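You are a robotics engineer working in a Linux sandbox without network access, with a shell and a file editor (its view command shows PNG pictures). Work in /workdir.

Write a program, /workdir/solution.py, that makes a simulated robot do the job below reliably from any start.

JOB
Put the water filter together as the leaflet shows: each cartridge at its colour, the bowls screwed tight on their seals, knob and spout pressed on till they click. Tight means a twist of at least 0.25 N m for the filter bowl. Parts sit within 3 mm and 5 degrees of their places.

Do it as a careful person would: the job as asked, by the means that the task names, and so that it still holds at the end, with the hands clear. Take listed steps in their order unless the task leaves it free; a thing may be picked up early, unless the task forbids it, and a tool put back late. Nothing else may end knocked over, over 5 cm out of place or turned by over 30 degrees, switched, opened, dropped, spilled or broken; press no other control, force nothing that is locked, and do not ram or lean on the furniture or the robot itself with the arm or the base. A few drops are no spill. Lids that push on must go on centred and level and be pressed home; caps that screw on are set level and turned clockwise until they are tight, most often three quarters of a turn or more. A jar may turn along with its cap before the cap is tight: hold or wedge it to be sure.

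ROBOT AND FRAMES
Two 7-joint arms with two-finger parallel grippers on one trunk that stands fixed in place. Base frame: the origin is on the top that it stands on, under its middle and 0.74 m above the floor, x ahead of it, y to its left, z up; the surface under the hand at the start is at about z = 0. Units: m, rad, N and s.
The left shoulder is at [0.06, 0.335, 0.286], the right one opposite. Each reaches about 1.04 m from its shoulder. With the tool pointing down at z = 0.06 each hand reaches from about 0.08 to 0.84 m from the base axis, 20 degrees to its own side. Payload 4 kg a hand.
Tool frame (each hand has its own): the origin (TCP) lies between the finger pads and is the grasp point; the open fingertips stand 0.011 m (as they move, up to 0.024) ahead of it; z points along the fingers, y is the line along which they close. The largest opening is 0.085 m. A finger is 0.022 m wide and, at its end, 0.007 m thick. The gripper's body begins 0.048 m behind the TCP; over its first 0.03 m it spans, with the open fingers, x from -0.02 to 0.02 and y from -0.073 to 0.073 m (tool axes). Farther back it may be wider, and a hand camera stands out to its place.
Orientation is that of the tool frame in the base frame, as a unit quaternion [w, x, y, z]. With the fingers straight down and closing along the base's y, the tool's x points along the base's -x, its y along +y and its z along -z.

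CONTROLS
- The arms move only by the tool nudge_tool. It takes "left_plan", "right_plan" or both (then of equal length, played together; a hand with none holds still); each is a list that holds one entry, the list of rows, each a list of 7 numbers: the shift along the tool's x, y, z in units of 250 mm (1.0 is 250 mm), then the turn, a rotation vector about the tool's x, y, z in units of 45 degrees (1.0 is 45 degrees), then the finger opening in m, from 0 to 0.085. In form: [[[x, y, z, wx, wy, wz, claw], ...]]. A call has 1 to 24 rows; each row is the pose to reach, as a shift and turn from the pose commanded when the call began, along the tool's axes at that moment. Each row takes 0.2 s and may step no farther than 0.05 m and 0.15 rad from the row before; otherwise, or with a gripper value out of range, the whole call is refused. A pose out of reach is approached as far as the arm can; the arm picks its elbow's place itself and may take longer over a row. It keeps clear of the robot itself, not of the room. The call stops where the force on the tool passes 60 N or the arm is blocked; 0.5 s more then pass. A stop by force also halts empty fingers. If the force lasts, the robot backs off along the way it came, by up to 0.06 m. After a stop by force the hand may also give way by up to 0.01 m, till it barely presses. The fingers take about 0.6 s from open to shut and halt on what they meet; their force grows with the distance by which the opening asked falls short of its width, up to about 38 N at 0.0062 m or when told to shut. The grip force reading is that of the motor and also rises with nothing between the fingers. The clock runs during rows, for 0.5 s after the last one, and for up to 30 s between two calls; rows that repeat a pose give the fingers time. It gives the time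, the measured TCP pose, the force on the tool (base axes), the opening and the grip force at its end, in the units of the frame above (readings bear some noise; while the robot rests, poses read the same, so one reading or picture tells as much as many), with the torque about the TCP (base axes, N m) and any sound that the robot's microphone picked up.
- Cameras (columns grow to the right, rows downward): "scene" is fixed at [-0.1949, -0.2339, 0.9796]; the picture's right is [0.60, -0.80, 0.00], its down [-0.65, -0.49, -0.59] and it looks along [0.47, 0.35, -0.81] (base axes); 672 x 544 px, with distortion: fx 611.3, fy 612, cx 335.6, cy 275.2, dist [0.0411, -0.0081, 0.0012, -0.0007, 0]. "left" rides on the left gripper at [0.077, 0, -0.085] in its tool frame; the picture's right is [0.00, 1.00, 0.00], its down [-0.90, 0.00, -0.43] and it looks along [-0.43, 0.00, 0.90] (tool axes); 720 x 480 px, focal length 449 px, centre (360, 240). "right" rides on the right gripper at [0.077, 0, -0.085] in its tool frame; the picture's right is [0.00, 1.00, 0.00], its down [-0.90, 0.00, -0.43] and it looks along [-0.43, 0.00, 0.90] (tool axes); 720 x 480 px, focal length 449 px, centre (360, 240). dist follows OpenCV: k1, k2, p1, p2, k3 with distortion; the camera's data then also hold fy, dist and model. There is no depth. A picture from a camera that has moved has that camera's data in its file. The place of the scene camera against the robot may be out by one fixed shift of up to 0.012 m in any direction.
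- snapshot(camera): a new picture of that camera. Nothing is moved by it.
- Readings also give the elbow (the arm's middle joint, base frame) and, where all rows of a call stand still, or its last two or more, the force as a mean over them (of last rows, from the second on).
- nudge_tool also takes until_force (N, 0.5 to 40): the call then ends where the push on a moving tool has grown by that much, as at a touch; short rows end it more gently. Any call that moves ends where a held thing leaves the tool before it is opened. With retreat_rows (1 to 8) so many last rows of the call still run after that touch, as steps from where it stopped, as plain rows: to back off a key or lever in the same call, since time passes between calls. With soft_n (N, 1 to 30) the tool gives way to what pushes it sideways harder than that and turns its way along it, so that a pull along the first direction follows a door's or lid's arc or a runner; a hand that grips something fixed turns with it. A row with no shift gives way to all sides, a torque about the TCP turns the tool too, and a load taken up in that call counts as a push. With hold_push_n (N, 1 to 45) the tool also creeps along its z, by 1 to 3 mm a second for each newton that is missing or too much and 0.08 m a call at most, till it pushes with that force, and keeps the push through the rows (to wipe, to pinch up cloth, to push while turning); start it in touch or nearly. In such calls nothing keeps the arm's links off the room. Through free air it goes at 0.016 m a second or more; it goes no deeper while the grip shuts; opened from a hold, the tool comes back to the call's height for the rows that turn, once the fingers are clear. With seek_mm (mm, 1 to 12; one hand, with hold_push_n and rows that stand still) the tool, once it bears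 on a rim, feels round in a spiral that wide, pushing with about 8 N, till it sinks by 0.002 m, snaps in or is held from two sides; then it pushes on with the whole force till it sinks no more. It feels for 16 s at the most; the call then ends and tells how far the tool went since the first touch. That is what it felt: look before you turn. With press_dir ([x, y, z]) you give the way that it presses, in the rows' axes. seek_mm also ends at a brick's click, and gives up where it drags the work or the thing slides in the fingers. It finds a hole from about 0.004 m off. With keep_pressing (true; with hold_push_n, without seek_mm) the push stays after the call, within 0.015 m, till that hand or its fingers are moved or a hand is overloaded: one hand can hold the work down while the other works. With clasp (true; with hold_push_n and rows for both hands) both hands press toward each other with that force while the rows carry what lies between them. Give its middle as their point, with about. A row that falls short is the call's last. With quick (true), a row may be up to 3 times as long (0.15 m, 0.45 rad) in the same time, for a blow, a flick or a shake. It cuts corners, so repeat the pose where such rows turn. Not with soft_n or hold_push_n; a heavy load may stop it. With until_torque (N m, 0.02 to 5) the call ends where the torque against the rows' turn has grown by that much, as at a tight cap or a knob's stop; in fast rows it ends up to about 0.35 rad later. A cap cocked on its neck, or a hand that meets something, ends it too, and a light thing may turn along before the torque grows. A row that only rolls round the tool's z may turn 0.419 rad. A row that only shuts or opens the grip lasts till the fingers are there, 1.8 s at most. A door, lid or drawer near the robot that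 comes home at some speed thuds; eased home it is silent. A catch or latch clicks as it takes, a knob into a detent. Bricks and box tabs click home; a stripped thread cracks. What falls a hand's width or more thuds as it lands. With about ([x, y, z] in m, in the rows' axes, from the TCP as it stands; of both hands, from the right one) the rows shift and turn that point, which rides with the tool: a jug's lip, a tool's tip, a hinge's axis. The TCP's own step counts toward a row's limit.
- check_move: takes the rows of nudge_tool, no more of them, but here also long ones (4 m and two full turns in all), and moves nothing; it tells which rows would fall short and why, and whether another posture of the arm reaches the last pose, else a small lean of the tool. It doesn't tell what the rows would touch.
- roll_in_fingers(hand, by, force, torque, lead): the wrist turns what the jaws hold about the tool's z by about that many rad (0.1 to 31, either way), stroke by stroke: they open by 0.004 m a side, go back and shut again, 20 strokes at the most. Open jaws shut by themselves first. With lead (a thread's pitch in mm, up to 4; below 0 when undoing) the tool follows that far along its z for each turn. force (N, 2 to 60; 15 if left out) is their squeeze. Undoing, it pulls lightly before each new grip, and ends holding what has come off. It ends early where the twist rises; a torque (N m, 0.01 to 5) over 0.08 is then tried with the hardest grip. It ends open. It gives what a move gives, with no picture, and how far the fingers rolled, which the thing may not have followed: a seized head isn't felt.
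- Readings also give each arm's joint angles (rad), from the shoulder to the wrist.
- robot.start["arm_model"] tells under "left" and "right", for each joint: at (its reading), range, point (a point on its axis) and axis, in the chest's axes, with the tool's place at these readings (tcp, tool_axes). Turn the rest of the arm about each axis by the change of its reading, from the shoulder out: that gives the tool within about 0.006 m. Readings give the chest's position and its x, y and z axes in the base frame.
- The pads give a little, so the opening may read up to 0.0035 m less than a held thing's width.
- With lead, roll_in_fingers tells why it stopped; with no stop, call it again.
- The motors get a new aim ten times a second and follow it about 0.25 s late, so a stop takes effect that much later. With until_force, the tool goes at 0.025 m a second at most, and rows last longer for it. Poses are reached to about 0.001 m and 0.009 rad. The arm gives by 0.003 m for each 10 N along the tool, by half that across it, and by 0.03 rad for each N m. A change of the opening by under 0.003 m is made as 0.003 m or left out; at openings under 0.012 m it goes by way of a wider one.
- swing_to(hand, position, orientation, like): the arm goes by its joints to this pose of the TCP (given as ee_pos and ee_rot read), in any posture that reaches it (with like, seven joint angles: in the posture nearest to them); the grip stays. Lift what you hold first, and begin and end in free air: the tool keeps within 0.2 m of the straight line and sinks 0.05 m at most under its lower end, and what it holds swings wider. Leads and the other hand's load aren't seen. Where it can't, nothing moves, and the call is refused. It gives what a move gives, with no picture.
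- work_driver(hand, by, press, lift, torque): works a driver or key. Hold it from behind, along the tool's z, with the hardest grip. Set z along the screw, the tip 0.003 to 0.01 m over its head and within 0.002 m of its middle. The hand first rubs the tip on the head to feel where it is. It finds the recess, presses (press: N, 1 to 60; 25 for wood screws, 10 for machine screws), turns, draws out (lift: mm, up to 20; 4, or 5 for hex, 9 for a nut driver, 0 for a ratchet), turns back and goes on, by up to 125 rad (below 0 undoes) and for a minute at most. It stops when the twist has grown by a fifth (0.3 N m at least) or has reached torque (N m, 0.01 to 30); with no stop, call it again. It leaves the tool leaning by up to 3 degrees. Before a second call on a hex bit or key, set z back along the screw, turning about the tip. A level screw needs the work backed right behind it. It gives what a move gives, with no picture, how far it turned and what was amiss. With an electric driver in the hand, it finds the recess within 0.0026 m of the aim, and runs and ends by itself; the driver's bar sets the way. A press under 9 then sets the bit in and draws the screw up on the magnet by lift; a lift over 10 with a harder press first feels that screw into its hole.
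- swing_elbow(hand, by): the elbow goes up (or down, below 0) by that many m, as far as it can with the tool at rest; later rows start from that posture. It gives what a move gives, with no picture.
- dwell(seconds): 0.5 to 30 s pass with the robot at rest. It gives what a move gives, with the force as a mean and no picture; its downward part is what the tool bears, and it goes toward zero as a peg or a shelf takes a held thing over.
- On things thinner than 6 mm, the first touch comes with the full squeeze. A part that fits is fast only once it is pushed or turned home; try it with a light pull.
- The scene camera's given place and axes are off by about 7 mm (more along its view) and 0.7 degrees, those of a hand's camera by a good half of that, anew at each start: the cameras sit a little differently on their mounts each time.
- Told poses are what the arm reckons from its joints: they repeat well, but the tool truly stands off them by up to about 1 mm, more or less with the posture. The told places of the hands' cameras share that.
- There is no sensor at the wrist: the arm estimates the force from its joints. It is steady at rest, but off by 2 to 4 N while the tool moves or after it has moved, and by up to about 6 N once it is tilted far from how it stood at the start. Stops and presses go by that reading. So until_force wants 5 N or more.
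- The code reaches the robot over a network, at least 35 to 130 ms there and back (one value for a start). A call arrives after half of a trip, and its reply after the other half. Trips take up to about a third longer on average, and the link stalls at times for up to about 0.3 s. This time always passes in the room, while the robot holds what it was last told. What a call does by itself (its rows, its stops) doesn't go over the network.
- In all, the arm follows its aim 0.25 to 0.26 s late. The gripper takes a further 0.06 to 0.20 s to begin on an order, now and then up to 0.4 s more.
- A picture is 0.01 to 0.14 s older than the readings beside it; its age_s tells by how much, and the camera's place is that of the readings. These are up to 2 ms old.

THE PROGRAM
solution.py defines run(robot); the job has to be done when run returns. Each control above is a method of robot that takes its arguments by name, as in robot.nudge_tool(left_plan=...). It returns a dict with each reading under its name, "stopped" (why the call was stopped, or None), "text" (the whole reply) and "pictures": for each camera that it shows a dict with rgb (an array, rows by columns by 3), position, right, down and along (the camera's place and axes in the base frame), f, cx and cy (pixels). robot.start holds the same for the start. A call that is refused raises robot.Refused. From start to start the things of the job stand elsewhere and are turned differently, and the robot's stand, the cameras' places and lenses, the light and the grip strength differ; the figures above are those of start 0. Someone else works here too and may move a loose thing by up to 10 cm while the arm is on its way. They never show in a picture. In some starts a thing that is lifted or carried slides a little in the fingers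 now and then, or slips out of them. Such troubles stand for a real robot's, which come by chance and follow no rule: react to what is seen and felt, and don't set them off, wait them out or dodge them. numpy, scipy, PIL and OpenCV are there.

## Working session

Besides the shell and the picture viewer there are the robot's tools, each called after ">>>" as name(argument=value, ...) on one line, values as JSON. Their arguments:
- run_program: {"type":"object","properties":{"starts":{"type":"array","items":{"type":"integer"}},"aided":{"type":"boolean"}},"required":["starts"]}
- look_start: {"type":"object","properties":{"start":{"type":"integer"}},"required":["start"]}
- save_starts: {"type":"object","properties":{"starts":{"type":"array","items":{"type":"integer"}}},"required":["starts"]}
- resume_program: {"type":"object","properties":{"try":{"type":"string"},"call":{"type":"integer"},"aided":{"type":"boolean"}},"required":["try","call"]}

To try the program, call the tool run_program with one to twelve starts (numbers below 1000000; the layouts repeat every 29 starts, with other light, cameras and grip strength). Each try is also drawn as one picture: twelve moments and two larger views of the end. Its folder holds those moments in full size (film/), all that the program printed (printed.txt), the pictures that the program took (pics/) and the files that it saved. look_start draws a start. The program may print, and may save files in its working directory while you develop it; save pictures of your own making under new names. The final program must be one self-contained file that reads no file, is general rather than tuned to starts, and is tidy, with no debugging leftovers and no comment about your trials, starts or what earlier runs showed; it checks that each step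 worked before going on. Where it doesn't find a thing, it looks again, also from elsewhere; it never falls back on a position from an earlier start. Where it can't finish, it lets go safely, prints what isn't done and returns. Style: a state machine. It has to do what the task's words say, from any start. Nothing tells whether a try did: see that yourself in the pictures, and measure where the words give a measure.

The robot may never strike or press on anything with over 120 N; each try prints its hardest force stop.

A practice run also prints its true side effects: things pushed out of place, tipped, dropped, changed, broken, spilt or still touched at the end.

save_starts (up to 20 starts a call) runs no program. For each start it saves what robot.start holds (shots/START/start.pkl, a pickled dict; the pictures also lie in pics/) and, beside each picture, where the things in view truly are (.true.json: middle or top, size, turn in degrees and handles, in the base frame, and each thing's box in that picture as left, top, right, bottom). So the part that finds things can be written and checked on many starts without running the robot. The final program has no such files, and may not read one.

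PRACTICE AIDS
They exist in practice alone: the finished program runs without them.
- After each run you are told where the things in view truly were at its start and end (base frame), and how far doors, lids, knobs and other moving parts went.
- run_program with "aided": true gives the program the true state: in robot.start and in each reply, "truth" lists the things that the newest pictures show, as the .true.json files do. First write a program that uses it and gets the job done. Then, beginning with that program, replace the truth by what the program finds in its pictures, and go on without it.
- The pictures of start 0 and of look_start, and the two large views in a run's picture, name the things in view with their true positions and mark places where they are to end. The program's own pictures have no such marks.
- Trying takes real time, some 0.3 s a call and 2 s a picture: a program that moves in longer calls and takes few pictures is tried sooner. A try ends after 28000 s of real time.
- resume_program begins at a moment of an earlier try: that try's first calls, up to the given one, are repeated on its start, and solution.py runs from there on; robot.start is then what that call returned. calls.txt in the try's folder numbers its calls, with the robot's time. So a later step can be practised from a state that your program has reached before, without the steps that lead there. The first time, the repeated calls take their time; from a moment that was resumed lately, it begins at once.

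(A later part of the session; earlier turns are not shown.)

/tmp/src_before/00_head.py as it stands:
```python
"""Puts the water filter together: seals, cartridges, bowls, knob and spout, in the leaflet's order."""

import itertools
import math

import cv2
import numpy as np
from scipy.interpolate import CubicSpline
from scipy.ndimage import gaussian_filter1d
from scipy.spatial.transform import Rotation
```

```bash
cd /workdir; awk 'length>120' src/*.py; wc -l src/*; cat dev/build.sh; diff <(cat solution.py) dev/final_091.py && echo same
```

```text
    12 src/00_head.py
   175 src/10_geometry.py
   408 src/20_arm.py
    93 src/30_views.py
   212 src/32_outlines.py
   148 src/40_things.py
   351 src/45_finding.py
   208 src/50_scene.py
   211 src/55_plans.py
   700 src/60_job.py
  2518 total
cd /workdir; if [ "$1" = final ]; then cat src/[0-9]*.py > solution.py; else cat src/[0-9]*.py dev/hooks.py $1 > solution.py; fi; python -c "import ast;ast.parse(open('solution.py').read())"; python -m pyflakes solution.py 2>/dev/null | head
same
```

```bash
cd /workdir; cat src/60_job.py
```

```text
# ---------------------------------------------------------------- the job

SURVEY = [((0.38, 0.28, 0.62), (0.32, 0.34, 0.0)), ((0.36, 0.08, 0.58), (0.3, 0.0, 0.0)),
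          ((0.5, 0.2, 0.62), (0.62, 0.12, 0.0)), ((0.45, 0.27, 0.6), (0.6, 0.45, 0.0))]
RESTS = [(1.4, 0.48), (0.7, 0.52), (0.0, 0.5), (-0.1, 0.5), (-0.2, 0.5), (-0.35, 0.52)]
FAR_LOOKS = [(0.04, 0.36, 0.1), (0.06, 0.36, 0.35)]
NEAR_LOOKS = [(0.15, 0.15, 0.35), (0.15, 0.15, 0.35), (0.0, 0.17, 0.35), (-0.05, 0.17, 0.6)]
TIGHT = 0.55
MOST_TRIES = 18


class Step:
    """One line of the leaflet: a kind of part and its place on the head."""

    def __init__(self, name, kind, place):
        self.name, self.kind, self.place = name, kind, place
        self.part, self.done, self.tries, self.clicks = None, False, 0, 0


class Job:
    """A state machine: each state is a method that returns the next one. A setback leads to recover."""

    def __init__(self, robot):
        self.rig = Rig(robot)
        self.arms = list(self.rig.arms.values())
        self.scene = Scene(self.rig)
        self.views, self.head_views, self.heads, self.steps, self.unseen = [], {}, {}, [], None
        self.rough = list(self.arms)
        self.step = self.move = None
        self.setbacks, self.fallen = 0, False

    def run(self):
        state = self.survey
        while state:
            try:
                state = state()
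            except Setback as setback:
                print(f"Setback in {state.__name__}: {setback}.")
                self.setbacks += 1
                if self.step:
                    self.step.part.troubles += 1
                if isinstance(setback, Slip):
                    self.dropped()
                state = self.recover if self.setbacks < 60 else self.finish

    def dropped(self):
        """A part that has slipped out over its place may have fallen into it; any other is lost."""
        part, move = self.step.part, self.move
        held = move.arm.tool @ inverse(move.grasp)
        self.scene.lose(part, carry(held, part.kind.middle) * [1, 1, 0])
        if self.on_head(held) and self.on_head(move.target) and part.kind is not SPOUT:
            part.frame, part.seated = move.target, True
        self.fallen = part.kind in CYLINDERS

    # ------------------------------------------------------------ getting about

    def park(self, arm):
        """Puts an arm up and out of the other's way."""
        solids, outward = self.scene.solids(), np.sign(arm.chain.shoulder[1])
        for bearing, height in RESTS:
            foot = pose(arm.chain.shoulder * [1, 1, 0], spin(outward * bearing))
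            rest = foot @ pose([0.32, 0.0, height], spin(np.pi) @ DOWNWARD)
            if not arm.parked and arm.hand_gap(rest, solids) > 0.02:
                arm.parked = arm.travel(rest, solids)
        if not arm.parked:
            raise Setback(f"the {arm.name} arm finds no way to a resting place")

    def go(self, arm, goal, without=None):
        self.park(arm.other)
        if not arm.travel(goal, self.scene.solids(without)):
            raise Setback(f"the {arm.name} hand has no clear way")

    def look(self, arms, target, distance, slant_wanted, earlier=(), variety=0.0):
        """A picture of a point by the first arm that can take one, from another side than the earlier ones.

        What the other hand holds is seen from its side, along the line on which the fingers close.
        """
        solids, holders = self.scene.solids(), [arm for arm in self.arms if len(arm.load)]
        cameras, slants, spans = viewpoints(target, distance)
        wish = 2 * np.abs(slants - slant_wanted) + 2 * (spans / distance - 1)
        sights = unit(origin(cameras) - target)
        if earlier:
            aside = [np.arccos(np.clip(sights @ unit(origin(view.camera) - target), -1, 1)) for view in earlier]
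            turned = [apart(cameras, view.camera)[1] for view in earlier]
            wish += 4 * ramp(np.min(aside, axis=0), 0.5, 0.0) + variety * ramp(np.min(turned, axis=0), 1.2, 0.0)
        for holder in holders:
            solids = solids + holder.chain.solids(holder.joints)
            wish += 5 * (1 - np.abs(sights @ axis(holder.tool, 1)))
        hiding = [solid for solid in solids + MAST if solid.distance(target) > 0.012 and solid.bound < 0.5]
        lines = target + sights[:, None] * np.linspace(0.04, distance, 8)[:, None]
        wish += 4 * ramp(clearance(lines, 0.0, hiding), 0.03, 0.0)
        tools = cameras @ inverse(CAMERA_MOUNT)
        for arm in arms:
            strain, postures = arm.strain(tools[:, None], solids, FULL_OPENING, margin=0.02 + 0.02 * len(holders))
            cost = wish + strain + 0.2 * np.abs(postures - arm.joints).sum(axis=1)
            for i in np.argsort(cost)[:min(6, np.isfinite(cost).sum())]:
                if not holders:
                    self.park(arm.other)
                arm.opening = FULL_OPENING
                if arm.travel(tools[i], solids):
                    return arm.snapshot()
        raise Setback("no camera can be brought to see the place")

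    def overview(self, views):
        """Adds pictures from high up to a list, and yields it after each from the third on."""
        arms = sorted(self.arms, key=lambda arm: -abs(arm.tool[1, 3]))
        for (number, stop), arm in itertools.product(enumerate(SURVEY), arms):
            side, arm.opening = [1, np.sign(arm.chain.shoulder[1]), 1], FULL_OPENING
            if number:
                arm.other.travel(camera_over(*(np.array(SURVEY[0]) * side * [1, -1, 1])), self.scene.solids())
            if arm.travel(camera_over(*(np.array(stop) * side)), self.scene.solids()):
                views.append(arm.snapshot())
            if number and views:
                yield views

    def handiest(self, *points):
        """The arms, the one that reaches the points more easily first."""
        def cost(arm):
            stretch = max(abs(norm((point - arm.chain.shoulder)[:2]) - 0.36) for point in points)
            return stretch + 0.06 * arm.parked + 0.3 * self.rig.whim * self.rig.chance.random()

        return sorted(self.arms, key=cost)

    def withdraw(self, arm, height):
        """Lifts a hand straight up, or else back along its fingers."""
        if arm.tool[2, 3] < height:
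            solids, rise = self.scene.solids(self.step and self.step.part), height - arm.tool[2, 3]
            for goal in (raised(arm.tool, rise), backed(arm.tool, min(rise, 0.08))):
                path = between(arm.tool, goal, np.linspace(0.0, 1.0, 6))
                gaps = arm.hand_gap(path, solids)
                if gaps.min() > min(gaps[0], 0.004) - 0.002 and arm.passable(path):
                    arm.slide(goal)
                    return

    def spot(self, arm, height=0.0):
        """The present step's place on the head, as this arm measures it."""
        return self.heads[arm] @ pose(self.step.place + height * UP)

    # ------------------------------------------------------------ states that take stock

    def survey(self):
        """Pictures from high up, until they show the head and the leaflet."""
        scene = self.scene
        scene.head = scene.leaflet = None
        for views in self.overview(self.views):
            if (head := find_head(views)) is not None:
                scene.head, scene.leaflet = head, find_leaflet(views, head)
                if scene.leaflet is not None:
                    return self.take_stock
        raise Setback("the head and the leaflet were not both found")

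    def follow_leaflet(self):
        """A heavy part that falls against the leaflet pushes it aside."""
        self.fallen = False
        for views in self.overview([]):
            leaflet = find_leaflet(views, self.scene.head)
            if leaflet is not None and apart(leaflet, self.scene.leaflet)[0] < 0.07:
                self.scene.leaflet = leaflet
                break
        return self.search

    def calibrate(self, arm, stops):
        """A hand looks at the head from several sides, which tells where the head is and how the camera sits."""
        views = self.head_views.setdefault(arm, [])
        for x, distance, tilt in stops:
            try:
                views.append(self.look([arm], carry(self.scene.head, [x, 0.0, 0.05]), distance, tilt, views, 3.0))
            except Setback as setback:
                print(f"The {arm.name} hand leaves out a look at the head: {setback}.")
        if len(views) < 2:
            raise Setback(f"the {arm.name} camera can't be brought to see the head")
        head = self.heads.get(arm, fit(views[:1], HEAD_STAGES, self.scene.head, FLAT_PLAY)[0])
        for _ in range(2):
            head, share = fit(views, HEAD_STAGES, pose(origin(head) * [1, 1, 0], head[:3, :3]),
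                              [0.01, 0.01, 0.0002, 0.0, 0.0, 0.03], calibrate=True)
        if share < 0.65:
            views.clear()
            raise Setback(f"the {arm.name} camera's pictures of the head don't agree")
        self.heads[arm] = self.scene.head = head
        return views

    def take_stock(self):
        """Reads the necks' colours, lists the steps, and notes the parts that the pictures so far show."""
        for arm in self.handiest(origin(self.scene.head)):
            self.views += self.calibrate(arm, FAR_LOOKS)
        colours = neck_colours(self.views, self.scene.head)
        if colours is None:
            raise Setback("the necks' colours can't be told")
        necks = sorted(colours, key=lambda colour: -norm(carry(self.scene.head, colours[colour])))
        self.steps = [Step(f"{kind.name} at the {colour} neck", kind, colours[colour])
                      for kinds in ([SEAL] * 3, [CARTRIDGES[colour] for colour in necks], [BOWL] * 3)
                      for kind, colour in zip(kinds, necks)]
        self.steps += [Step("knob", KNOB, STEM), Step("spout", SPOUT, SOCKET)]
        self.scene.update(self.views)
        self.unseen = self.scene.cells()
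        for view in self.views:
            self.unseen = self.unseen[~view.shows(self.unseen, 0.06)]
        self.views.clear()
        return self.search

    def search(self):
        """Looks for the lost parts: from two sides where there is a hint of one, else all over the table."""
        scene = self.scene
        last = max(scene.hints, key=lambda hint: hint[0], default=(0.0, None, origin(scene.head)))[2]
        for number, tilt in enumerate((0.15, 0.5, 0.3)):
            if number == 1:
                scene.doubt()
            self.rig.whim = float(number)
            unseen, self.unseen, visited = scene.cells() if self.unseen is None else self.unseen, None, []
            while scene.lost() and len(unseen):
                wanted = [part.kind for part in scene.lost()]
                hints = [(merit, place) for merit, kind, place in scene.hints
                         if kind in wanted and all(norm(place - other) > 0.05 for other in visited)]
                if hints:
                    target, looks = max(hints, key=lambda hint: hint[0])[1], [(0.32, tilt), (0.32, 0.6)]
                    visited.append(target)
                else:
                    company = (norm(unseen[:, None] - unseen) < 0.15).sum(axis=1)
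                    target, looks = unseen[np.argmax(company - 45 * norm(unseen - last))], [(0.4, tilt)]
                    looks += [(0.4, 0.7 - tilt)] * (number > 0)
                unseen, views = unseen[norm(unseen - target) > 0.08], []
                with contextlib.suppress(Setback):
                    for distance, slant_wanted in looks:
                        views.append(self.look(self.handiest(target), target, distance, slant_wanted, views))
                        unseen = unseen[~views[-1].shows(unseen, 0.06)]
                if views:
                    scene.update(views, SURE - 0.05 * number)
        self.rig.whim = 0.0
        return self.finish if scene.lost() else self.choose

    def look_closer(self):
        """Once all that stands on the table is known, a hand can go near the head and measure finely."""
        arm = min(self.rough, key=lambda arm: arm.parked)
        self.calibrate(arm, NEAR_LOOKS).clear()
        self.rough.remove(arm)
        return self.choose

    def choose(self):
        """Takes up the first step that is not done, with the nearest loose part of its kind."""
        if self.scene.lost():
            return self.follow_leaflet if self.fallen else self.search
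        self.scene.hints.clear()
        if self.rough:
            return self.look_closer
        step = next((step for step in self.steps if not step.done), None)
        if step is None or step.tries >= MOST_TRIES:
            return self.finish
        self.step, self.rig.whim = step, min(0.5 * max(step.tries - 1, 0), 2.0)
        step.tries += 1
        if step.part and step.part.seated:
            return self.check
        place = carry(self.scene.head, step.place)
        step.part = min((part for part in self.scene.parts if part.kind is step.kind and not part.seated),
                        key=lambda part: norm(part.middle - place) + 0.3 * part.troubles - 0.7 * (part is step.part))
        return self.examine

    def examine(self):
        """Measures the part from two sides, or from more while the pictures leave a doubt."""
        scene, part, kind = self.scene, self.step.part, self.step.kind
        arms, views, place = self.handiest(part.middle, carry(scene.head, self.step.place)), [], part.middle
        for tilt in (0.2, 0.6, 0.7, 0.45):
            views.append(self.look(arms, part.middle, 0.24 + kind.length / 2, tilt, views))
            scene.update(views[-1:])
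            if scene.lost() or norm(part.middle - place) > 0.025:
                return self.choose
            if len(views) > 1:
                if kind in (SEAL, SPOUT):
                    scene.follow_board(views)
                merit, frame, sure = measure(views, kind, part.frame, scene.clutter(part))
                part.frame = scene.borne(frame) if kind is SEAL else frame
                if sure and merit > SURE:
                    break
        if merit < LIKELY:
            scene.lose(part)
            raise Setback(f"the pictures of the {kind.name} don't agree")
        return self.judge_seal if kind is SEAL else self.plan

    def judge_seal(self):
        """A seal lies round its boss, or free, or it has fallen round a neck, whose seal it then becomes."""
        part = self.step.part
        for step in self.steps:
            offset = carry(inverse(self.scene.head), origin(part.frame)) - step.place
            if step.kind is SEAL and not step.done and norm(offset[:2]) < 0.021:
                self.step.part = None
                self.step, step.part, part.seated = step, part, offset[2] < DECK + 0.003
                return self.check if part.seated else self.shove if norm(offset[:2]) > 0.004 else self.plan
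        return self.loosen if self.scene.on_boss(part.frame) else self.plan

    # ------------------------------------------------------------ states that move a part
< truncated lines 290-405 >
...015)
        return self.choose

    def has_way(self, move, solids):
        """Whether the hand would get to the part, and on with it."""
        arm, kind = move.arm, self.step.kind
        grasp, opening = move.source @ move.grasp, arm.opening
        arm.opening = HANDLING[kind].opening
        able = arm.has_way(arm.tool, backed(grasp, APPROACH[-1]), solids + kind.solids(move.source))
        arm.load = held_balls(kind, move.grasp)
        able = able and arm.has_way(raised(grasp, move.lift), raised(move.target @ move.grasp, move.drop), solids)
        arm.opening, arm.load = opening, NO_LOAD
        return able

    def holds(self, arm):
        return np.abs(arm.width - HANDLING[self.step.kind].widths).min() < 0.0035

    def grips(self, arm):
        """Shuts the fingers; returns whether they have met the part."""
        arm.grip(HANDLING[self.step.kind].widths[0] - 0.009)
        return self.holds(arm)

    def pick(self):
        move, kind = self.move, self.step.kind
        arm, handling = move.arm, HANDLING[kind]
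        frame = self.approach(arm, move.source, move.grasp, handling.opening, 0.003 * (kind is SEAL))
        if not self.grips(arm):
            raise Setback(f"the fingers closed to {arm.width:.3f} m, which is not the {kind.name}")
        move.grasp = centred(inverse(frame) @ arm.tool, move.grasp)
        arm.load = held_balls(kind, move.grasp)
        lifted, self.step.clicks = raised(arm.tool, move.lift), self.rig.clicks
        if kind is SPOUT and self.scene.in_holder(frame):
            self.draw_out(arm, drawing(frame, 0.03) @ move.grasp)
        arm.arrive(arm.slide(lifted, 0.015), lifted)
        return self.bring

    def draw_out(self, arm, path):
        """Takes the spout out of its holder, and sees that the board stays behind."""
        arm.settle(path[0])
        arm.arrive(arm.play(path, 0.004), path[-1])
        if hangs(arm.snapshot(), self.scene.board, 0.03):
            arm.play(path[::-1], 0.004)
            self.let_go(arm)
            raise Setback("the board came up with the spout")

    def bring(self):
        move, kind, arm = self.move, self.step.kind, self.move.arm
        if self.on_head(move.target):
            move.target = self.heads[arm] @ inverse(self.scene.head) @ move.target
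        self.go(arm, raised(move.target @ move.grasp, move.drop), self.step.part)
        if not self.holds(arm):
            arm.load = NO_LOAD
            raise Slip(f"the {kind.name} is no longer in the fingers")
        return self.lower

    def on_head(self, frame):
        return norm((origin(frame) - carry(self.scene.head, self.step.place))[:2]) < 0.01

    def side_view(self, arm, frame):
        """The other hand's picture of what a hand holds, in the holder's measure of the room; None if there is none."""
        with contextlib.suppress(Setback):
            view = self.look([arm.other], carry(frame, 0.04 * UP), 0.27, 0.85)
            view.move(self.heads[arm] @ inverse(self.heads[arm.other]))
            return view
        return None

    def measure_hold(self, arm, picked, from_aside):
        """The hand's pose in the held part's frame, as the pictures show it."""
        kind, held, views = self.step.kind, arm.tool @ inverse(picked), [arm.snapshot()]
        if from_aside and (view := self.side_view(arm, held)):
            views.append(view)
        seen = inverse(fit_in_hand(views, arm.tool, kind, held, self.move.source @ picked)) @ arm.tool
        return seen if kind is SEAL else centred(seen, picked)

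    def sink(self, arm, goal):
        """Lowers the held part until it bears on something; returns whether that is at the goal's height."""
        kind, height = self.step.kind, arm.feel(raised(goal, -0.012)) - 0.012
        if height > HANDLING[kind].slack and kind in (KNOB, SPOUT) and self.on_head(self.move.target):
            arm.push(10, seek_mm=4)
            height = arm.tool[2, 3] - goal[2, 3]
        return -0.008 < height < HANDLING[kind].slack

    def lower(self):
        """Measures how the part sits in the fingers, lowers it until it rests, and lets go."""
        move, part, kind, arm = self.move, self.step.part, self.step.kind, self.move.arm
        picked = move.grasp
        for number, aside in enumerate((0.0, 0.0, 0.0025, -0.0025)):
            move.grasp = self.measure_hold(arm, picked, kind is SPOUT or number)
            goal = move.target @ move.grasp
            goal = shifted(goal, aside * unit(np.cross(axis(goal, 1), UP)))
            hover = raised(goal, move.drop + 0.01 - HOVER)
            if arm.hand_gap(np.stack([hover, goal]), self.scene.solids(part), load=NO_LOAD).min() < -0.006:
                raise Setback(f"the {kind.name} has slid too far in the fingers")
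            arm.settle(hover)
            if self.sink(arm, goal):
                break
            arm.settle(raised(goal, move.drop))
        else:
            raise Setback(f"the {kind.name} does not go down into its place")
        part.frame, part.seated = move.target, self.on_head(move.target)
        if kind is SPOUT and part.seated:
            ready = apart(move.target, self.spot(arm) @ GOOSENECK)[1] < 0.05 and move.grasp[2, 3] > 0.11
            part.seated = ready and self.press(arm)
        self.let_go(arm)
        if kind is SEAL and self.grips(arm):
            return self.shed
        return self.check if part.seated else self.choose

    def shed(self):
        """A seal can cling to the inner finger. It is then levered off against the table, more steeply each time."""
        arm, part, grasp = self.move.arm, self.step.part, self.move.grasp
        part.seated = False
        for tip in (0.12, 0.2, 0.3, 0.4):
            arm.load, held = held_balls(SEAL, grasp), arm.tool @ inverse(grasp)
            goal = self.over_table(arm, pose(origin(held), spin(heading(axis(held, 0))) @ lean(-tip)))
            if goal is None:
                raise Setback("the seal clings to a finger")
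            arm.settle(raised(goal, 0.003))
            arm.load = NO_LOAD
            arm.grip(HANDLING[SEAL].opening)
            arm.feel(raised(goal, -0.006 - 2 * SEAL.radius * tip))
            self.let_go(arm)
            if not self.grips(arm):
                break
        self.scene.lose(part, origin(goal @ inverse(grasp)))
        return self.choose

    def over_table(self, arm, held):
        """Brings the held part, tilted as in that frame, over a bare place; returns the tool's pose down there."""
        part, kind, solids = self.step.part, self.step.kind, self.scene.solids(self.step.part)
        spots = self.scene.free_spots(part, origin(held), 8)
        for frame, spot in itertools.product(pose(axes=spin([0.0, 1.2, -1.2])) @ held, spots):
            goal = kind.set_on(frame, spot) @ self.move.grasp
            roomy = arm.hand_gap(goal, solids[1:], HANDLING[kind].opening) > 0.008
            if roomy and arm.travel(raised(goal, 0.035), solids):
                return goal
        return None

    def let_go(self, arm):
        arm.load = NO_LOAD
        arm.grip(HANDLING[self.step.kind].opening + 0.005 * (self.step.kind is SEAL))
        arm.slide(backed(arm.tool, APPROACH[-1]), 0.02)

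    # ------------------------------------------------------------ states that make a part fast

    def check(self):
        """Sees that the part sits at its place; one that doesn't is loose again, or lost."""
        step, part, kind = self.step, self.step.part, self.step.kind
        if kind is BOWL:
            return self.screw
        home, views = self.scene.head @ pose(step.place + HANDLING[kind].home * UP) @ GOOSENECK, []
        clutter = self.scene.clutter(part, on_head=True)
        for tilt in (0.3, 0.55):
            arms, distance = self.handiest(origin(home)), 0.21 + kind.length / 2
            views.append(self.look(arms, carry(home, kind.middle), distance, tilt, views))
            home = self.spot(views[-1].arm, HANDLING[kind].home) @ GOOSENECK
            if sits(views[-1], kind, home, clutter):
                part.frame, step.done = home, kind is not KNOB
                return self.snap_on if kind is KNOB else self.choose
        frame, share = max((refit(views, kind, raised(home, rise), 0.007, clutter) for rise in (0.0, 0.01, 0.02)),
                           key=lambda item: item[1])
        self.scene.lose(part, origin(home))
        part.frame = frame if share > 0.5 else None
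        raise Setback(f"the {step.name} does not sit right")

    def over_place(self, height, opening):
        """Brings a hand upright over the step's place, to that height of its TCP; returns the arm and its pose."""
        solids, options = self.scene.solids(), []
        for arm in self.arms:
            tools = self.spot(arm, height) @ SPINS @ pose(axes=DOWNWARD)
            strain, postures = arm.strain(raised(tools[:, None], np.array([0.0, -0.01, 0.03])),
                                          self.scene.solids(self.step.part), opening)
            way = np.abs(postures - arm.joints).sum(axis=1)
            cost = strain + 0.15 * way + 0.2 * np.abs(postures[:, 6]) + 0.6 * arm.parked
            options += [(cost[i], arm, tools[i]) for i in np.flatnonzero(np.isfinite(cost))]
        for _, arm, tool in sorted(options, key=lambda option: option[0])[:8]:
            self.park(arm.other)
            arm.opening = opening
            if arm.travel(raised(tool, 0.03), solids):
                return arm, tool
        raise Setback(f"no hand gets upright over the {self.step.name}")

    def top_at(self, arm, tool, expected):
        """Feels with the shut fingertips for the top of what is at the step's place."""
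        level = self.spot(arm)[2, 3] + fingertip(0.0)
        arm.settle(raised(tool, level + expected + 0.016 - tool[2, 3]))
        arm.grip(0.0)
        arm.feel(raised(tool, level + expected - 0.008 - tool[2, 3]))
        return arm.tool[2, 3] - level

    def screw(self):
        """Turns the bowl down from above until it is tight, and feels that it has gone all the way."""
        step, handling = self.step, HANDLING[BOWL]
        arm, tool = self.over_place(handling.seat[2, 3] + 0.089, handling.opening + 0.006)
        there = arm.feel(tool) < 0.004 and self.grips(arm)
        arm.grip(handling.opening + 0.006)
        if not there:
            self.withdraw(arm, 0.2)
            return self.look_for_bowl
        tight = False
        for _ in range(4):
            reply = arm.command("roll_in_fingers", hand=arm.name, by=12, force=20, torque=TIGHT, lead=3)
            if tight := "twist" in str(reply["stopped"]):
                break
        arm.opening = handling.opening
        arm.slide(raised(arm.tool, 0.045))
        home = handling.home + BOWL.length
        top = self.top_at(arm, pose(origin(tool), spin(heading(-axis(arm.tool, 0))) @ DOWNWARD), home)
        arm.slide(raised(arm.tool, 0.03))
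        if not tight or abs(top - home) > 0.0022:
            print(f"The {step.name} is not tight; its top stands {top - home:.4f} m high.")
            return self.unscrew
        step.part.frame, step.done = self.spot(arm, handling.home), True
        return self.choose

    def look_for_bowl(self):
        """The fingers have missed the bowl; pictures tell whether it stands on its neck at all."""
        part, views = self.step.part, []
        for tilt in (0.3, 0.55):
            views.append(self.look(self.handiest(part.middle), part.middle, 0.26, tilt, views))
        merit, frame = appraise(views, BOWL, part.frame, leaflet_solids(self.scene.leaflet))
        if merit < LIKELY or not self.on_head(frame):
            self.scene.lose(part)
            raise Setback("the bowl is not on its neck")
        raise Setback("the fingers have missed the bowl")

    def unscrew(self):
        """Undoes a bowl that has not gone home, and sets it level on its thread again."""
        handling = HANDLING[BOWL]
        arm, tool = self.over_place(handling.seat[2, 3] + 0.083, handling.opening + 0.006)
        arm.feel(tool)
        arm.command("roll_in_fingers", hand=arm.name, by=-26, force=30, lead=-3)
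        self.grips(arm)
        level = pose([*origin(tool)[:2], arm.tool[2, 3]], spin(heading(-axis(arm.tool, 0))) @ DOWNWARD)
        arm.slide(raised(level, 0.006), 0.004)
        arm.feel(raised(level, -0.012))
        self.let_go(arm)
        return self.choose

    def press(self, arm):
        """Pushes straight down, harder and harder; returns whether the part has clicked home."""
        for force in (12, 18, 24, 30, 37, 45, 45):
            if self.rig.clicks == self.step.clicks:
                arm.push(force)
        if self.rig.clicks == self.step.clicks:
            arm.slide(raised(arm.tool, -0.017), 0.002)
        return self.rig.clicks > self.step.clicks

    def snap_on(self):
        home = HANDLING[KNOB].home + KNOB.length
        arm, tool = self.over_place(home + fingertip(0.0) + 0.012, 0.0)
        if abs(self.top_at(arm, tool, home) - home) > 0.004:
            self.scene.lose(self.step.part)
            raise Setback("the knob is not on its stem")
        self.step.done = self.press(arm)
        arm.slide(raised(arm.tool, 0.04))
        return self.choose

    # ------------------------------------------------------------ states that end something

    def recover(self):
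        """Puts down what is held, gets the hands up, and goes on from what is known."""
        for arm in self.arms:
            if len(arm.load):
                self.put_down(arm)
            elif not arm.parked and self.step:
                arm.grip(max(arm.opening, HANDLING[self.step.kind].opening))
            self.withdraw(arm, 0.2)
        return self.choose if self.steps else self.survey if self.scene.leaflet is None else self.take_stock

    def put_down(self, arm):
        """Sets the held part on a bare place of the table, as it hangs in the hand."""
        part, kind = self.step.part, self.step.kind
        if not part.seated:
            if (goal := self.over_table(arm, arm.tool @ inverse(self.move.grasp))) is not None:
                arm.feel(raised(goal, -0.015))
            self.scene.lose(part, carry(arm.tool @ inverse(self.move.grasp), kind.middle) * [1, 1, 0])
        self.let_go(arm)

    def finish(self):
        """Gets the hands clear and tells what is left."""
        for arm in self.arms:
            try:
                if len(arm.load):
                    self.put_down(arm)
                self.withdraw(arm, 0.2)
                self.park(arm)
            except Setback as setback:
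                print(f"The {arm.name} hand stays where it is: {setback}.")
        undone = [step.name for step in self.steps if not step.done] if self.steps else ["the whole assembly"]
        undone += [f"finding the {part.kind.name}" for part in self.scene.lost() if self.steps]
        print("Not done: " + ", ".join(undone) + "." if undone else "The water filter is put together.")


def run(robot):
    Job(robot).run()
```

```bash
cd /workdir; sed -n 286,410p src/60_job.py
```

```text
                return self.check if part.seated else self.shove if norm(offset[:2]) > 0.004 else self.plan
        return self.loosen if self.scene.on_boss(part.frame) else self.plan

    # ------------------------------------------------------------ states that move a part

    def approach(self, arm, frame, grasp, opening, deeper=0.0):
        """Brings the open fingers round a part, after a last look at it; returns its frame."""
        part, kind = self.step.part, self.step.kind
        arm.opening = opening
        self.go(arm, backed(frame @ grasp, APPROACH[-1]))
        view, clutter = arm.snapshot(), self.scene.clutter(part)
        if in_sight(view, kind, frame, clutter) > 0.35:
            if (offset := offset_from(view, kind, frame, clutter)) is None:
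                raise Setback(f"the {kind.name} is not where it was")
            frame = part.frame = shifted(frame, offset)
        arm.settle(backed(frame @ grasp, APPROACH[-1] - 0.01))
        if arm.feel(backed(frame @ grasp, -deeper)) > 0.004 + deeper:
            raise Setback(f"the fingers met something on their way to the {kind.name}")
        if self.rig.reading["stopped"]:
            arm.slide(backed(arm.tool, 0.001))
        return frame

    def loosen(self):
        """A seal hugs its boss too closely to be pinched, so it is first rocked half off."""
        part = self.step.part
        flat = pose(origin(part.frame) * [1, 1, 0] + SHOULDER * UP)
        paths, costs = prying(flat, self.scene.board)
        poses = np.concatenate([backed(paths[:, 0], APPROACH[:0:-1]), paths, raised(paths[:, -1:], 0.04)], axis=1)
        solids, options = self.scene.solids(part), []
        for arm in self.arms:
            strain, postures = arm.strain(poses, solids, 0.07)
            cost = costs + strain + 0.1 * np.abs(postures - arm.joints).sum(axis=1) + 0.4 * arm.parked
            options += [(cost[i], arm, paths[i]) for i in np.flatnonzero(np.isfinite(cost))]
        for _, arm, path in sorted(options, key=lambda option: option[0])[:30]:
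            grasp = inverse(flat) @ path[0]
            if (next(self.onto_head(self.scene.borne(path[-1] @ inverse(grasp))), None)
                    and arm.has_way(arm.tool, backed(path[0], APPROACH[-1]), self.scene.solids())):
                break
        else:
            raise Setback("no hand can get at the seal")
        path = self.approach(arm, flat, grasp, 0.07) @ inverse(flat) @ path
        arm.settle(path[0])
        arm.grip(0.063)
        arm.grip(0.055)
        arm.nudge(path[1:])
        arm.grip(0.068)
        arm.slide(raised(arm.tool, 0.04))
        part.frame = path[-1] @ inverse(grasp)
        return self.examine

    def shove(self):
        """A seal that hangs askew on its neck leaves no room for a pinch, so it is pushed along until it drops."""
        part = self.step.part
        for arm in self.handiest(part.middle):
            paths = shoving(part.frame, origin(self.spot(arm)))
            costs = arm.strain(paths, self.scene.solids(part), 0.0, margin=-0.001)[0]
            for path in paths[np.argsort(costs)[:np.isfinite(costs).sum()]]:
                self.park(arm.other)
                arm.opening = 0.0
                if arm.travel(path[0], self.scene.solids()):
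                    arm.settle(raised(path[1], 0.025))
                    if arm.feel(path[1]) < 0.004:
                        arm.play(path[2:4], 0.002)
                    arm.slide(raised(arm.tool, 0.05), 0.015)
                    part.seated = True
                    return self.check
        return self.plan

    def onto_head(self, frame, any_turn=False):
        """The moves that bring the part from a frame to its place; the spout's gooseneck has to end over the knob."""
        step, handling = self.step, HANDLING[self.step.kind]
        turns = GOOSENECK[None] if step.kind is SPOUT and not any_turn else SPINS
        targets = self.scene.head @ pose(step.place) @ turns @ handling.seat
        drop, dearest = handling.entry + HOVER - handling.seat[2, 3], SHIFTING if any_turn else STANDING
        return moves(self.arms, step.kind, frame, targets, drop, self.scene.solids(step.part), dearest)

    def plan(self):
        """Finds a move onto the head, or one to a place from which there is such a move, or else to any bare place."""
        kind, part, solids = self.step.kind, self.step.part, self.scene.solids(self.step.part)

        def by_the_way():
            if kind is SPOUT:
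                yield from itertools.islice(self.onto_head(part.frame, any_turn=True), 6)
            spots = self.scene.free_spots(part, part.middle, 6)
            for spot in spots:
                for frame in shifted(kind.stagings, spot):
                    ways = moves(self.arms, kind, part.frame, alike(kind, frame), 0.05, solids)
                    ways = list(itertools.islice(ways, 2))
                    if ways and next(self.onto_head(frame, any_turn=kind is SPOUT), None):
                        yield from ways
            for spot in spots:
                frames = SPINS[::2] @ alike(kind, part.frame)[0]
                frames = np.array([kind.set_on(frame, spot + 0.004 * UP) for frame in frames])
                yield from itertools.islice(moves(self.arms, kind, part.frame, frames, 0.05, solids), 3)

        for self.move in itertools.chain(itertools.islice(self.onto_head(part.frame), 12), by_the_way()):
            if self.has_way(self.move, solids):
                return self.pick
        if kind is SEAL or kind is SPOUT and slant(part.frame) < 1.0:
            raise Setback(f"no hand can bring the {kind.name} to its place")
        return self.drag

    def drag(self):
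        """A part that lies too tightly for any hold is drawn into the open under the shut fingertips."""
        part, solids = self.step.part, self.scene.solids(self.step.part)
        for shift, arm in itertools.product(self.scene.ways_out(part)[:12], self.handiest(part.middle)):
            paths, costs = dragging(part.kind, part.frame, shift)
            costs += arm.strain(paths, solids, 0.0)[0]
            path = paths[np.argmin(costs)]
            if np.isfinite(costs.min()) and arm.has_way(arm.tool, path[0], self.scene.solids()):
                break
        else:
            raise Setback(f"no hand can get at the {part.kind.name}")
        arm.opening = 0.0
        self.go(arm, path[0])
        if 0.002 < arm.feel(raised(path[1], -0.012)) < 0.024:
            depth = 0.003 + 0.001 * self.rig.whim
            arm.play(raised(path[1:-1], arm.tool[2, 3] - path[1, 2, 3] - depth), 0.005)
            part.frame = shifted(part.frame, shift)
        arm.slide(raised(arm.tool, 0.05), 0.015)
        return self.choose

    def has_way(self, move, solids):
        """Whether the hand would get to the part, and on with it."""
        arm, kind = move.arm, self.step.kind
```

```bash
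cd /workdir; cat src/00_head.py src/30_views.py; grep -n "lens\|whim" src/*.py
```

```text
"""Puts the water filter together: seals, cartridges, bowls, knob and spout, in the leaflet's order."""

import contextlib
import itertools
import math

import cv2
import numpy as np
from scipy.interpolate import CubicSpline
from scipy.ndimage import gaussian_filter1d
from scipy.spatial.transform import Rotation

# ---------------------------------------------------------------- pictures

def sample(image, pixels):
    """The picture's values at any stack of pixels; zero outside."""
    flat = np.clip(pixels.reshape(-1, 2), -9.0, 9999.0).astype(np.float32)
    grid = np.resize(flat, (len(flat) // 512 + 1, 512, 2))
    values = cv2.remap(image, grid, None, cv2.INTER_LINEAR)
    return values.reshape((-1,) + image.shape[2:])[:len(flat)].reshape(pixels.shape[:-1] + image.shape[2:])


def finger_hulls(opening):
    """Corner points, in the tool's frame, of the fingers and the links that carry them."""
    tip, half = fingertip(opening), opening / 2
    pad = [(0.0115, half + out, tip - back) for out in (-0.001, 0.0085) for back in (-0.001, 0.04)]
    heel = [(0.0135, half + out, tip - back)
            for out, back in ((0.0, 0.036), (0.009, 0.012), (0.024, 0.04), (0.0, 0.05))]
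    link = [(0.02, half + 0.026, tip - 0.036), (0.02, half - 0.004, tip - 0.036), (0.02, 0.005, -0.062),
            (0.02, 0.075, -0.055)]
    return [np.array([(a * x, b * y, z) for x, y, z in hull for a in (-1, 1)])
            for hull in (pad, heel, link) for b in (-1, 1)]


def colour_layers(rgb):
    """Brightness against the table's wood, and for each colour how far each pixel has it (0 to 1)."""
    red, green, blue = np.moveaxis(np.log(rgb), 2, 0)
    tints = np.dstack([red - blue, red + blue - 2 * green, (red + green + blue) / 3])
    wooden = (tints[::4, ::4, 0] > 0.38) & (np.abs(tints[::4, ::4, 1]) < 0.2)
    wood = np.median(tints[::4, ::4][wooden], axis=0) if wooden.sum() > 200 else np.float32([0.57, 0.0, 4.6])
    neutral = float(np.clip(wood[0] - 0.4, 0.1, 0.3))
    cold = (wood[0] - tints[..., 0]) / (wood[0] - neutral)
    purple, light = tints[..., 1] - wood[1], tints[..., 2] - wood[2]
    pigment = (1 - cold) * np.exp(light)
    layers = {"red": ramp(purple, 0.15, 0.45) * ramp(-cold, 0.0, 0.3),
              "green": ramp(-purple, 0.2, 0.6) * ramp(green - red, -0.05, 0.1)}
    layers["blue"] = ramp(blue - red + neutral, 0.22, 0.45) * (1 - layers["green"])
    plain = 1 - np.max(list(layers.values()), axis=0)
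    layers["grey"] = plain * ramp(cold, 0.2, 0.55) * ramp(pigment, 0.6, 0.35)
    layers["pale"] = layers["grey"] * ramp(light, -0.3, 0.1)
    layers["bright"] = ramp(light, -1.2, 1.2)
    glint = cv2.morphologyEx(blue, cv2.MORPH_TOPHAT, cv2.getStructuringElement(cv2.MORPH_ELLIPSE, (15, 15)))
    layers["streak"] = ramp(glint, 0.15, 0.5) * ramp(layers["grey"], 0.0, 0.4)
    return light, layers


class View:
    """One picture of a hand's camera."""

    def __init__(self, picture, arm):
        axes = Rotation.from_matrix(np.array([picture[key] for key in ("right", "down", "along")]).T).as_matrix()
        self.told, self.arm, self.tool, self.opening = pose(picture["position"], axes), arm, arm.tool, arm.width
        self.focal, self.centre = picture["f"], np.array([picture["cx"], picture["cy"]]) - 0.5
        self.robot = MAST + [arm.chain.pedestal()] + arm.other.chain.solids(arm.other.joints)
        self.rgb = cv2.GaussianBlur(picture["rgb"].astype(np.float32), (0, 0), 0.7)
        self.light, self.layers = colour_layers(cv2.GaussianBlur(self.rgb, (0, 0), 0.7) + 6)

    @property
    def camera(self):
        return self.told @ self.arm.lens

    def move(self, change):
        """Takes the view over into another measure of the room."""
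        self.told, self.tool = change @ self.told, change @ self.tool

    def pixels(self, seen):
        """The pixels of points given in the camera's frame."""
        return seen[..., :2] / np.maximum(seen[..., 2:], 0.005) * self.focal + self.centre

    def project(self, points):
        return self.pixels(carry(inverse(self.camera), points))

    def at_height(self, pixels, height):
        """The points at that height that the pixels show."""
        rays = np.column_stack([(pixels - self.centre) / self.focal, np.ones(len(pixels))]) @ self.camera[:3, :3].T
        return origin(self.camera) + rays * (height - self.camera[2, 3]) / np.minimum(rays[:, 2:], -0.05)

    def clear(self, solids=()):
        """One where neither the robot nor any of the solids is in the picture, else zero."""
        mask = np.ones(self.light.shape, np.float32)
        hulls = [carry(self.tool, hull) for hull in finger_hulls(self.opening)]
        for hull in hulls + [solid.corners() for solid in self.robot + list(solids)]:
            seen = carry(inverse(self.camera), hull)
            front, behind = seen[seen[:, 2] > 0.01], seen[seen[:, 2] <= 0.01]
            shares = (front[:, None, 2:] - 0.01) / (front[:, None, 2:] - behind[:, 2:])
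            seen = np.vstack([front, (front[:, None] + shares * (behind - front[:, None])).reshape(-1, 3)])
            if len(seen):
                cv2.fillConvexPoly(mask, cv2.convexHull(np.clip(self.pixels(seen), -3e4, 3e4).astype(np.int32)), 0.0)
        return cv2.erode(mask, np.ones((7, 7), np.uint8), borderValue=0.0)

    def shows(self, points, margin):
        """Which of the points are in the picture with that much around them."""
        room = cv2.distanceTransform(self.clear().astype(np.uint8), cv2.DIST_L2, 3)
        return sample(room, self.project(points)) * norm(points - origin(self.camera)) > margin * self.focal

src/20_arm.py:147:        self.lens = pose()
src/20_arm.py:395:            price += self.rig.whim * self.rig.chance.random(len(able))
src/20_arm.py:405:        self.whim, self.chance = 0.0, np.random.default_rng(0)
src/30_views.py:58:        return self.told @ self.arm.lens
src/32_outlines.py:179:    basis, lens, state, share = np.diag(play)[:, play > 0], arm.lens, np.zeros(np.count_nonzero(play)), 0.0
src/32_outlines.py:183:        arm.lens = moved(lens, change[6:])
src/60_job.py:120:            return stretch + 0.06 * arm.parked + 0.3 * self.rig.whim * self.rig.chance.random()
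src/60_job.py:208:            self.rig.whim = float(number)
src/60_job.py:228:        self.rig.whim = 0.0
src/60_job.py:248:        self.step, self.rig.whim = step, min(0.5 * max(step.tries - 1, 0), 2.0)
src/60_job.py:402:            depth = 0.003 + 0.001 * self.rig.whim
```

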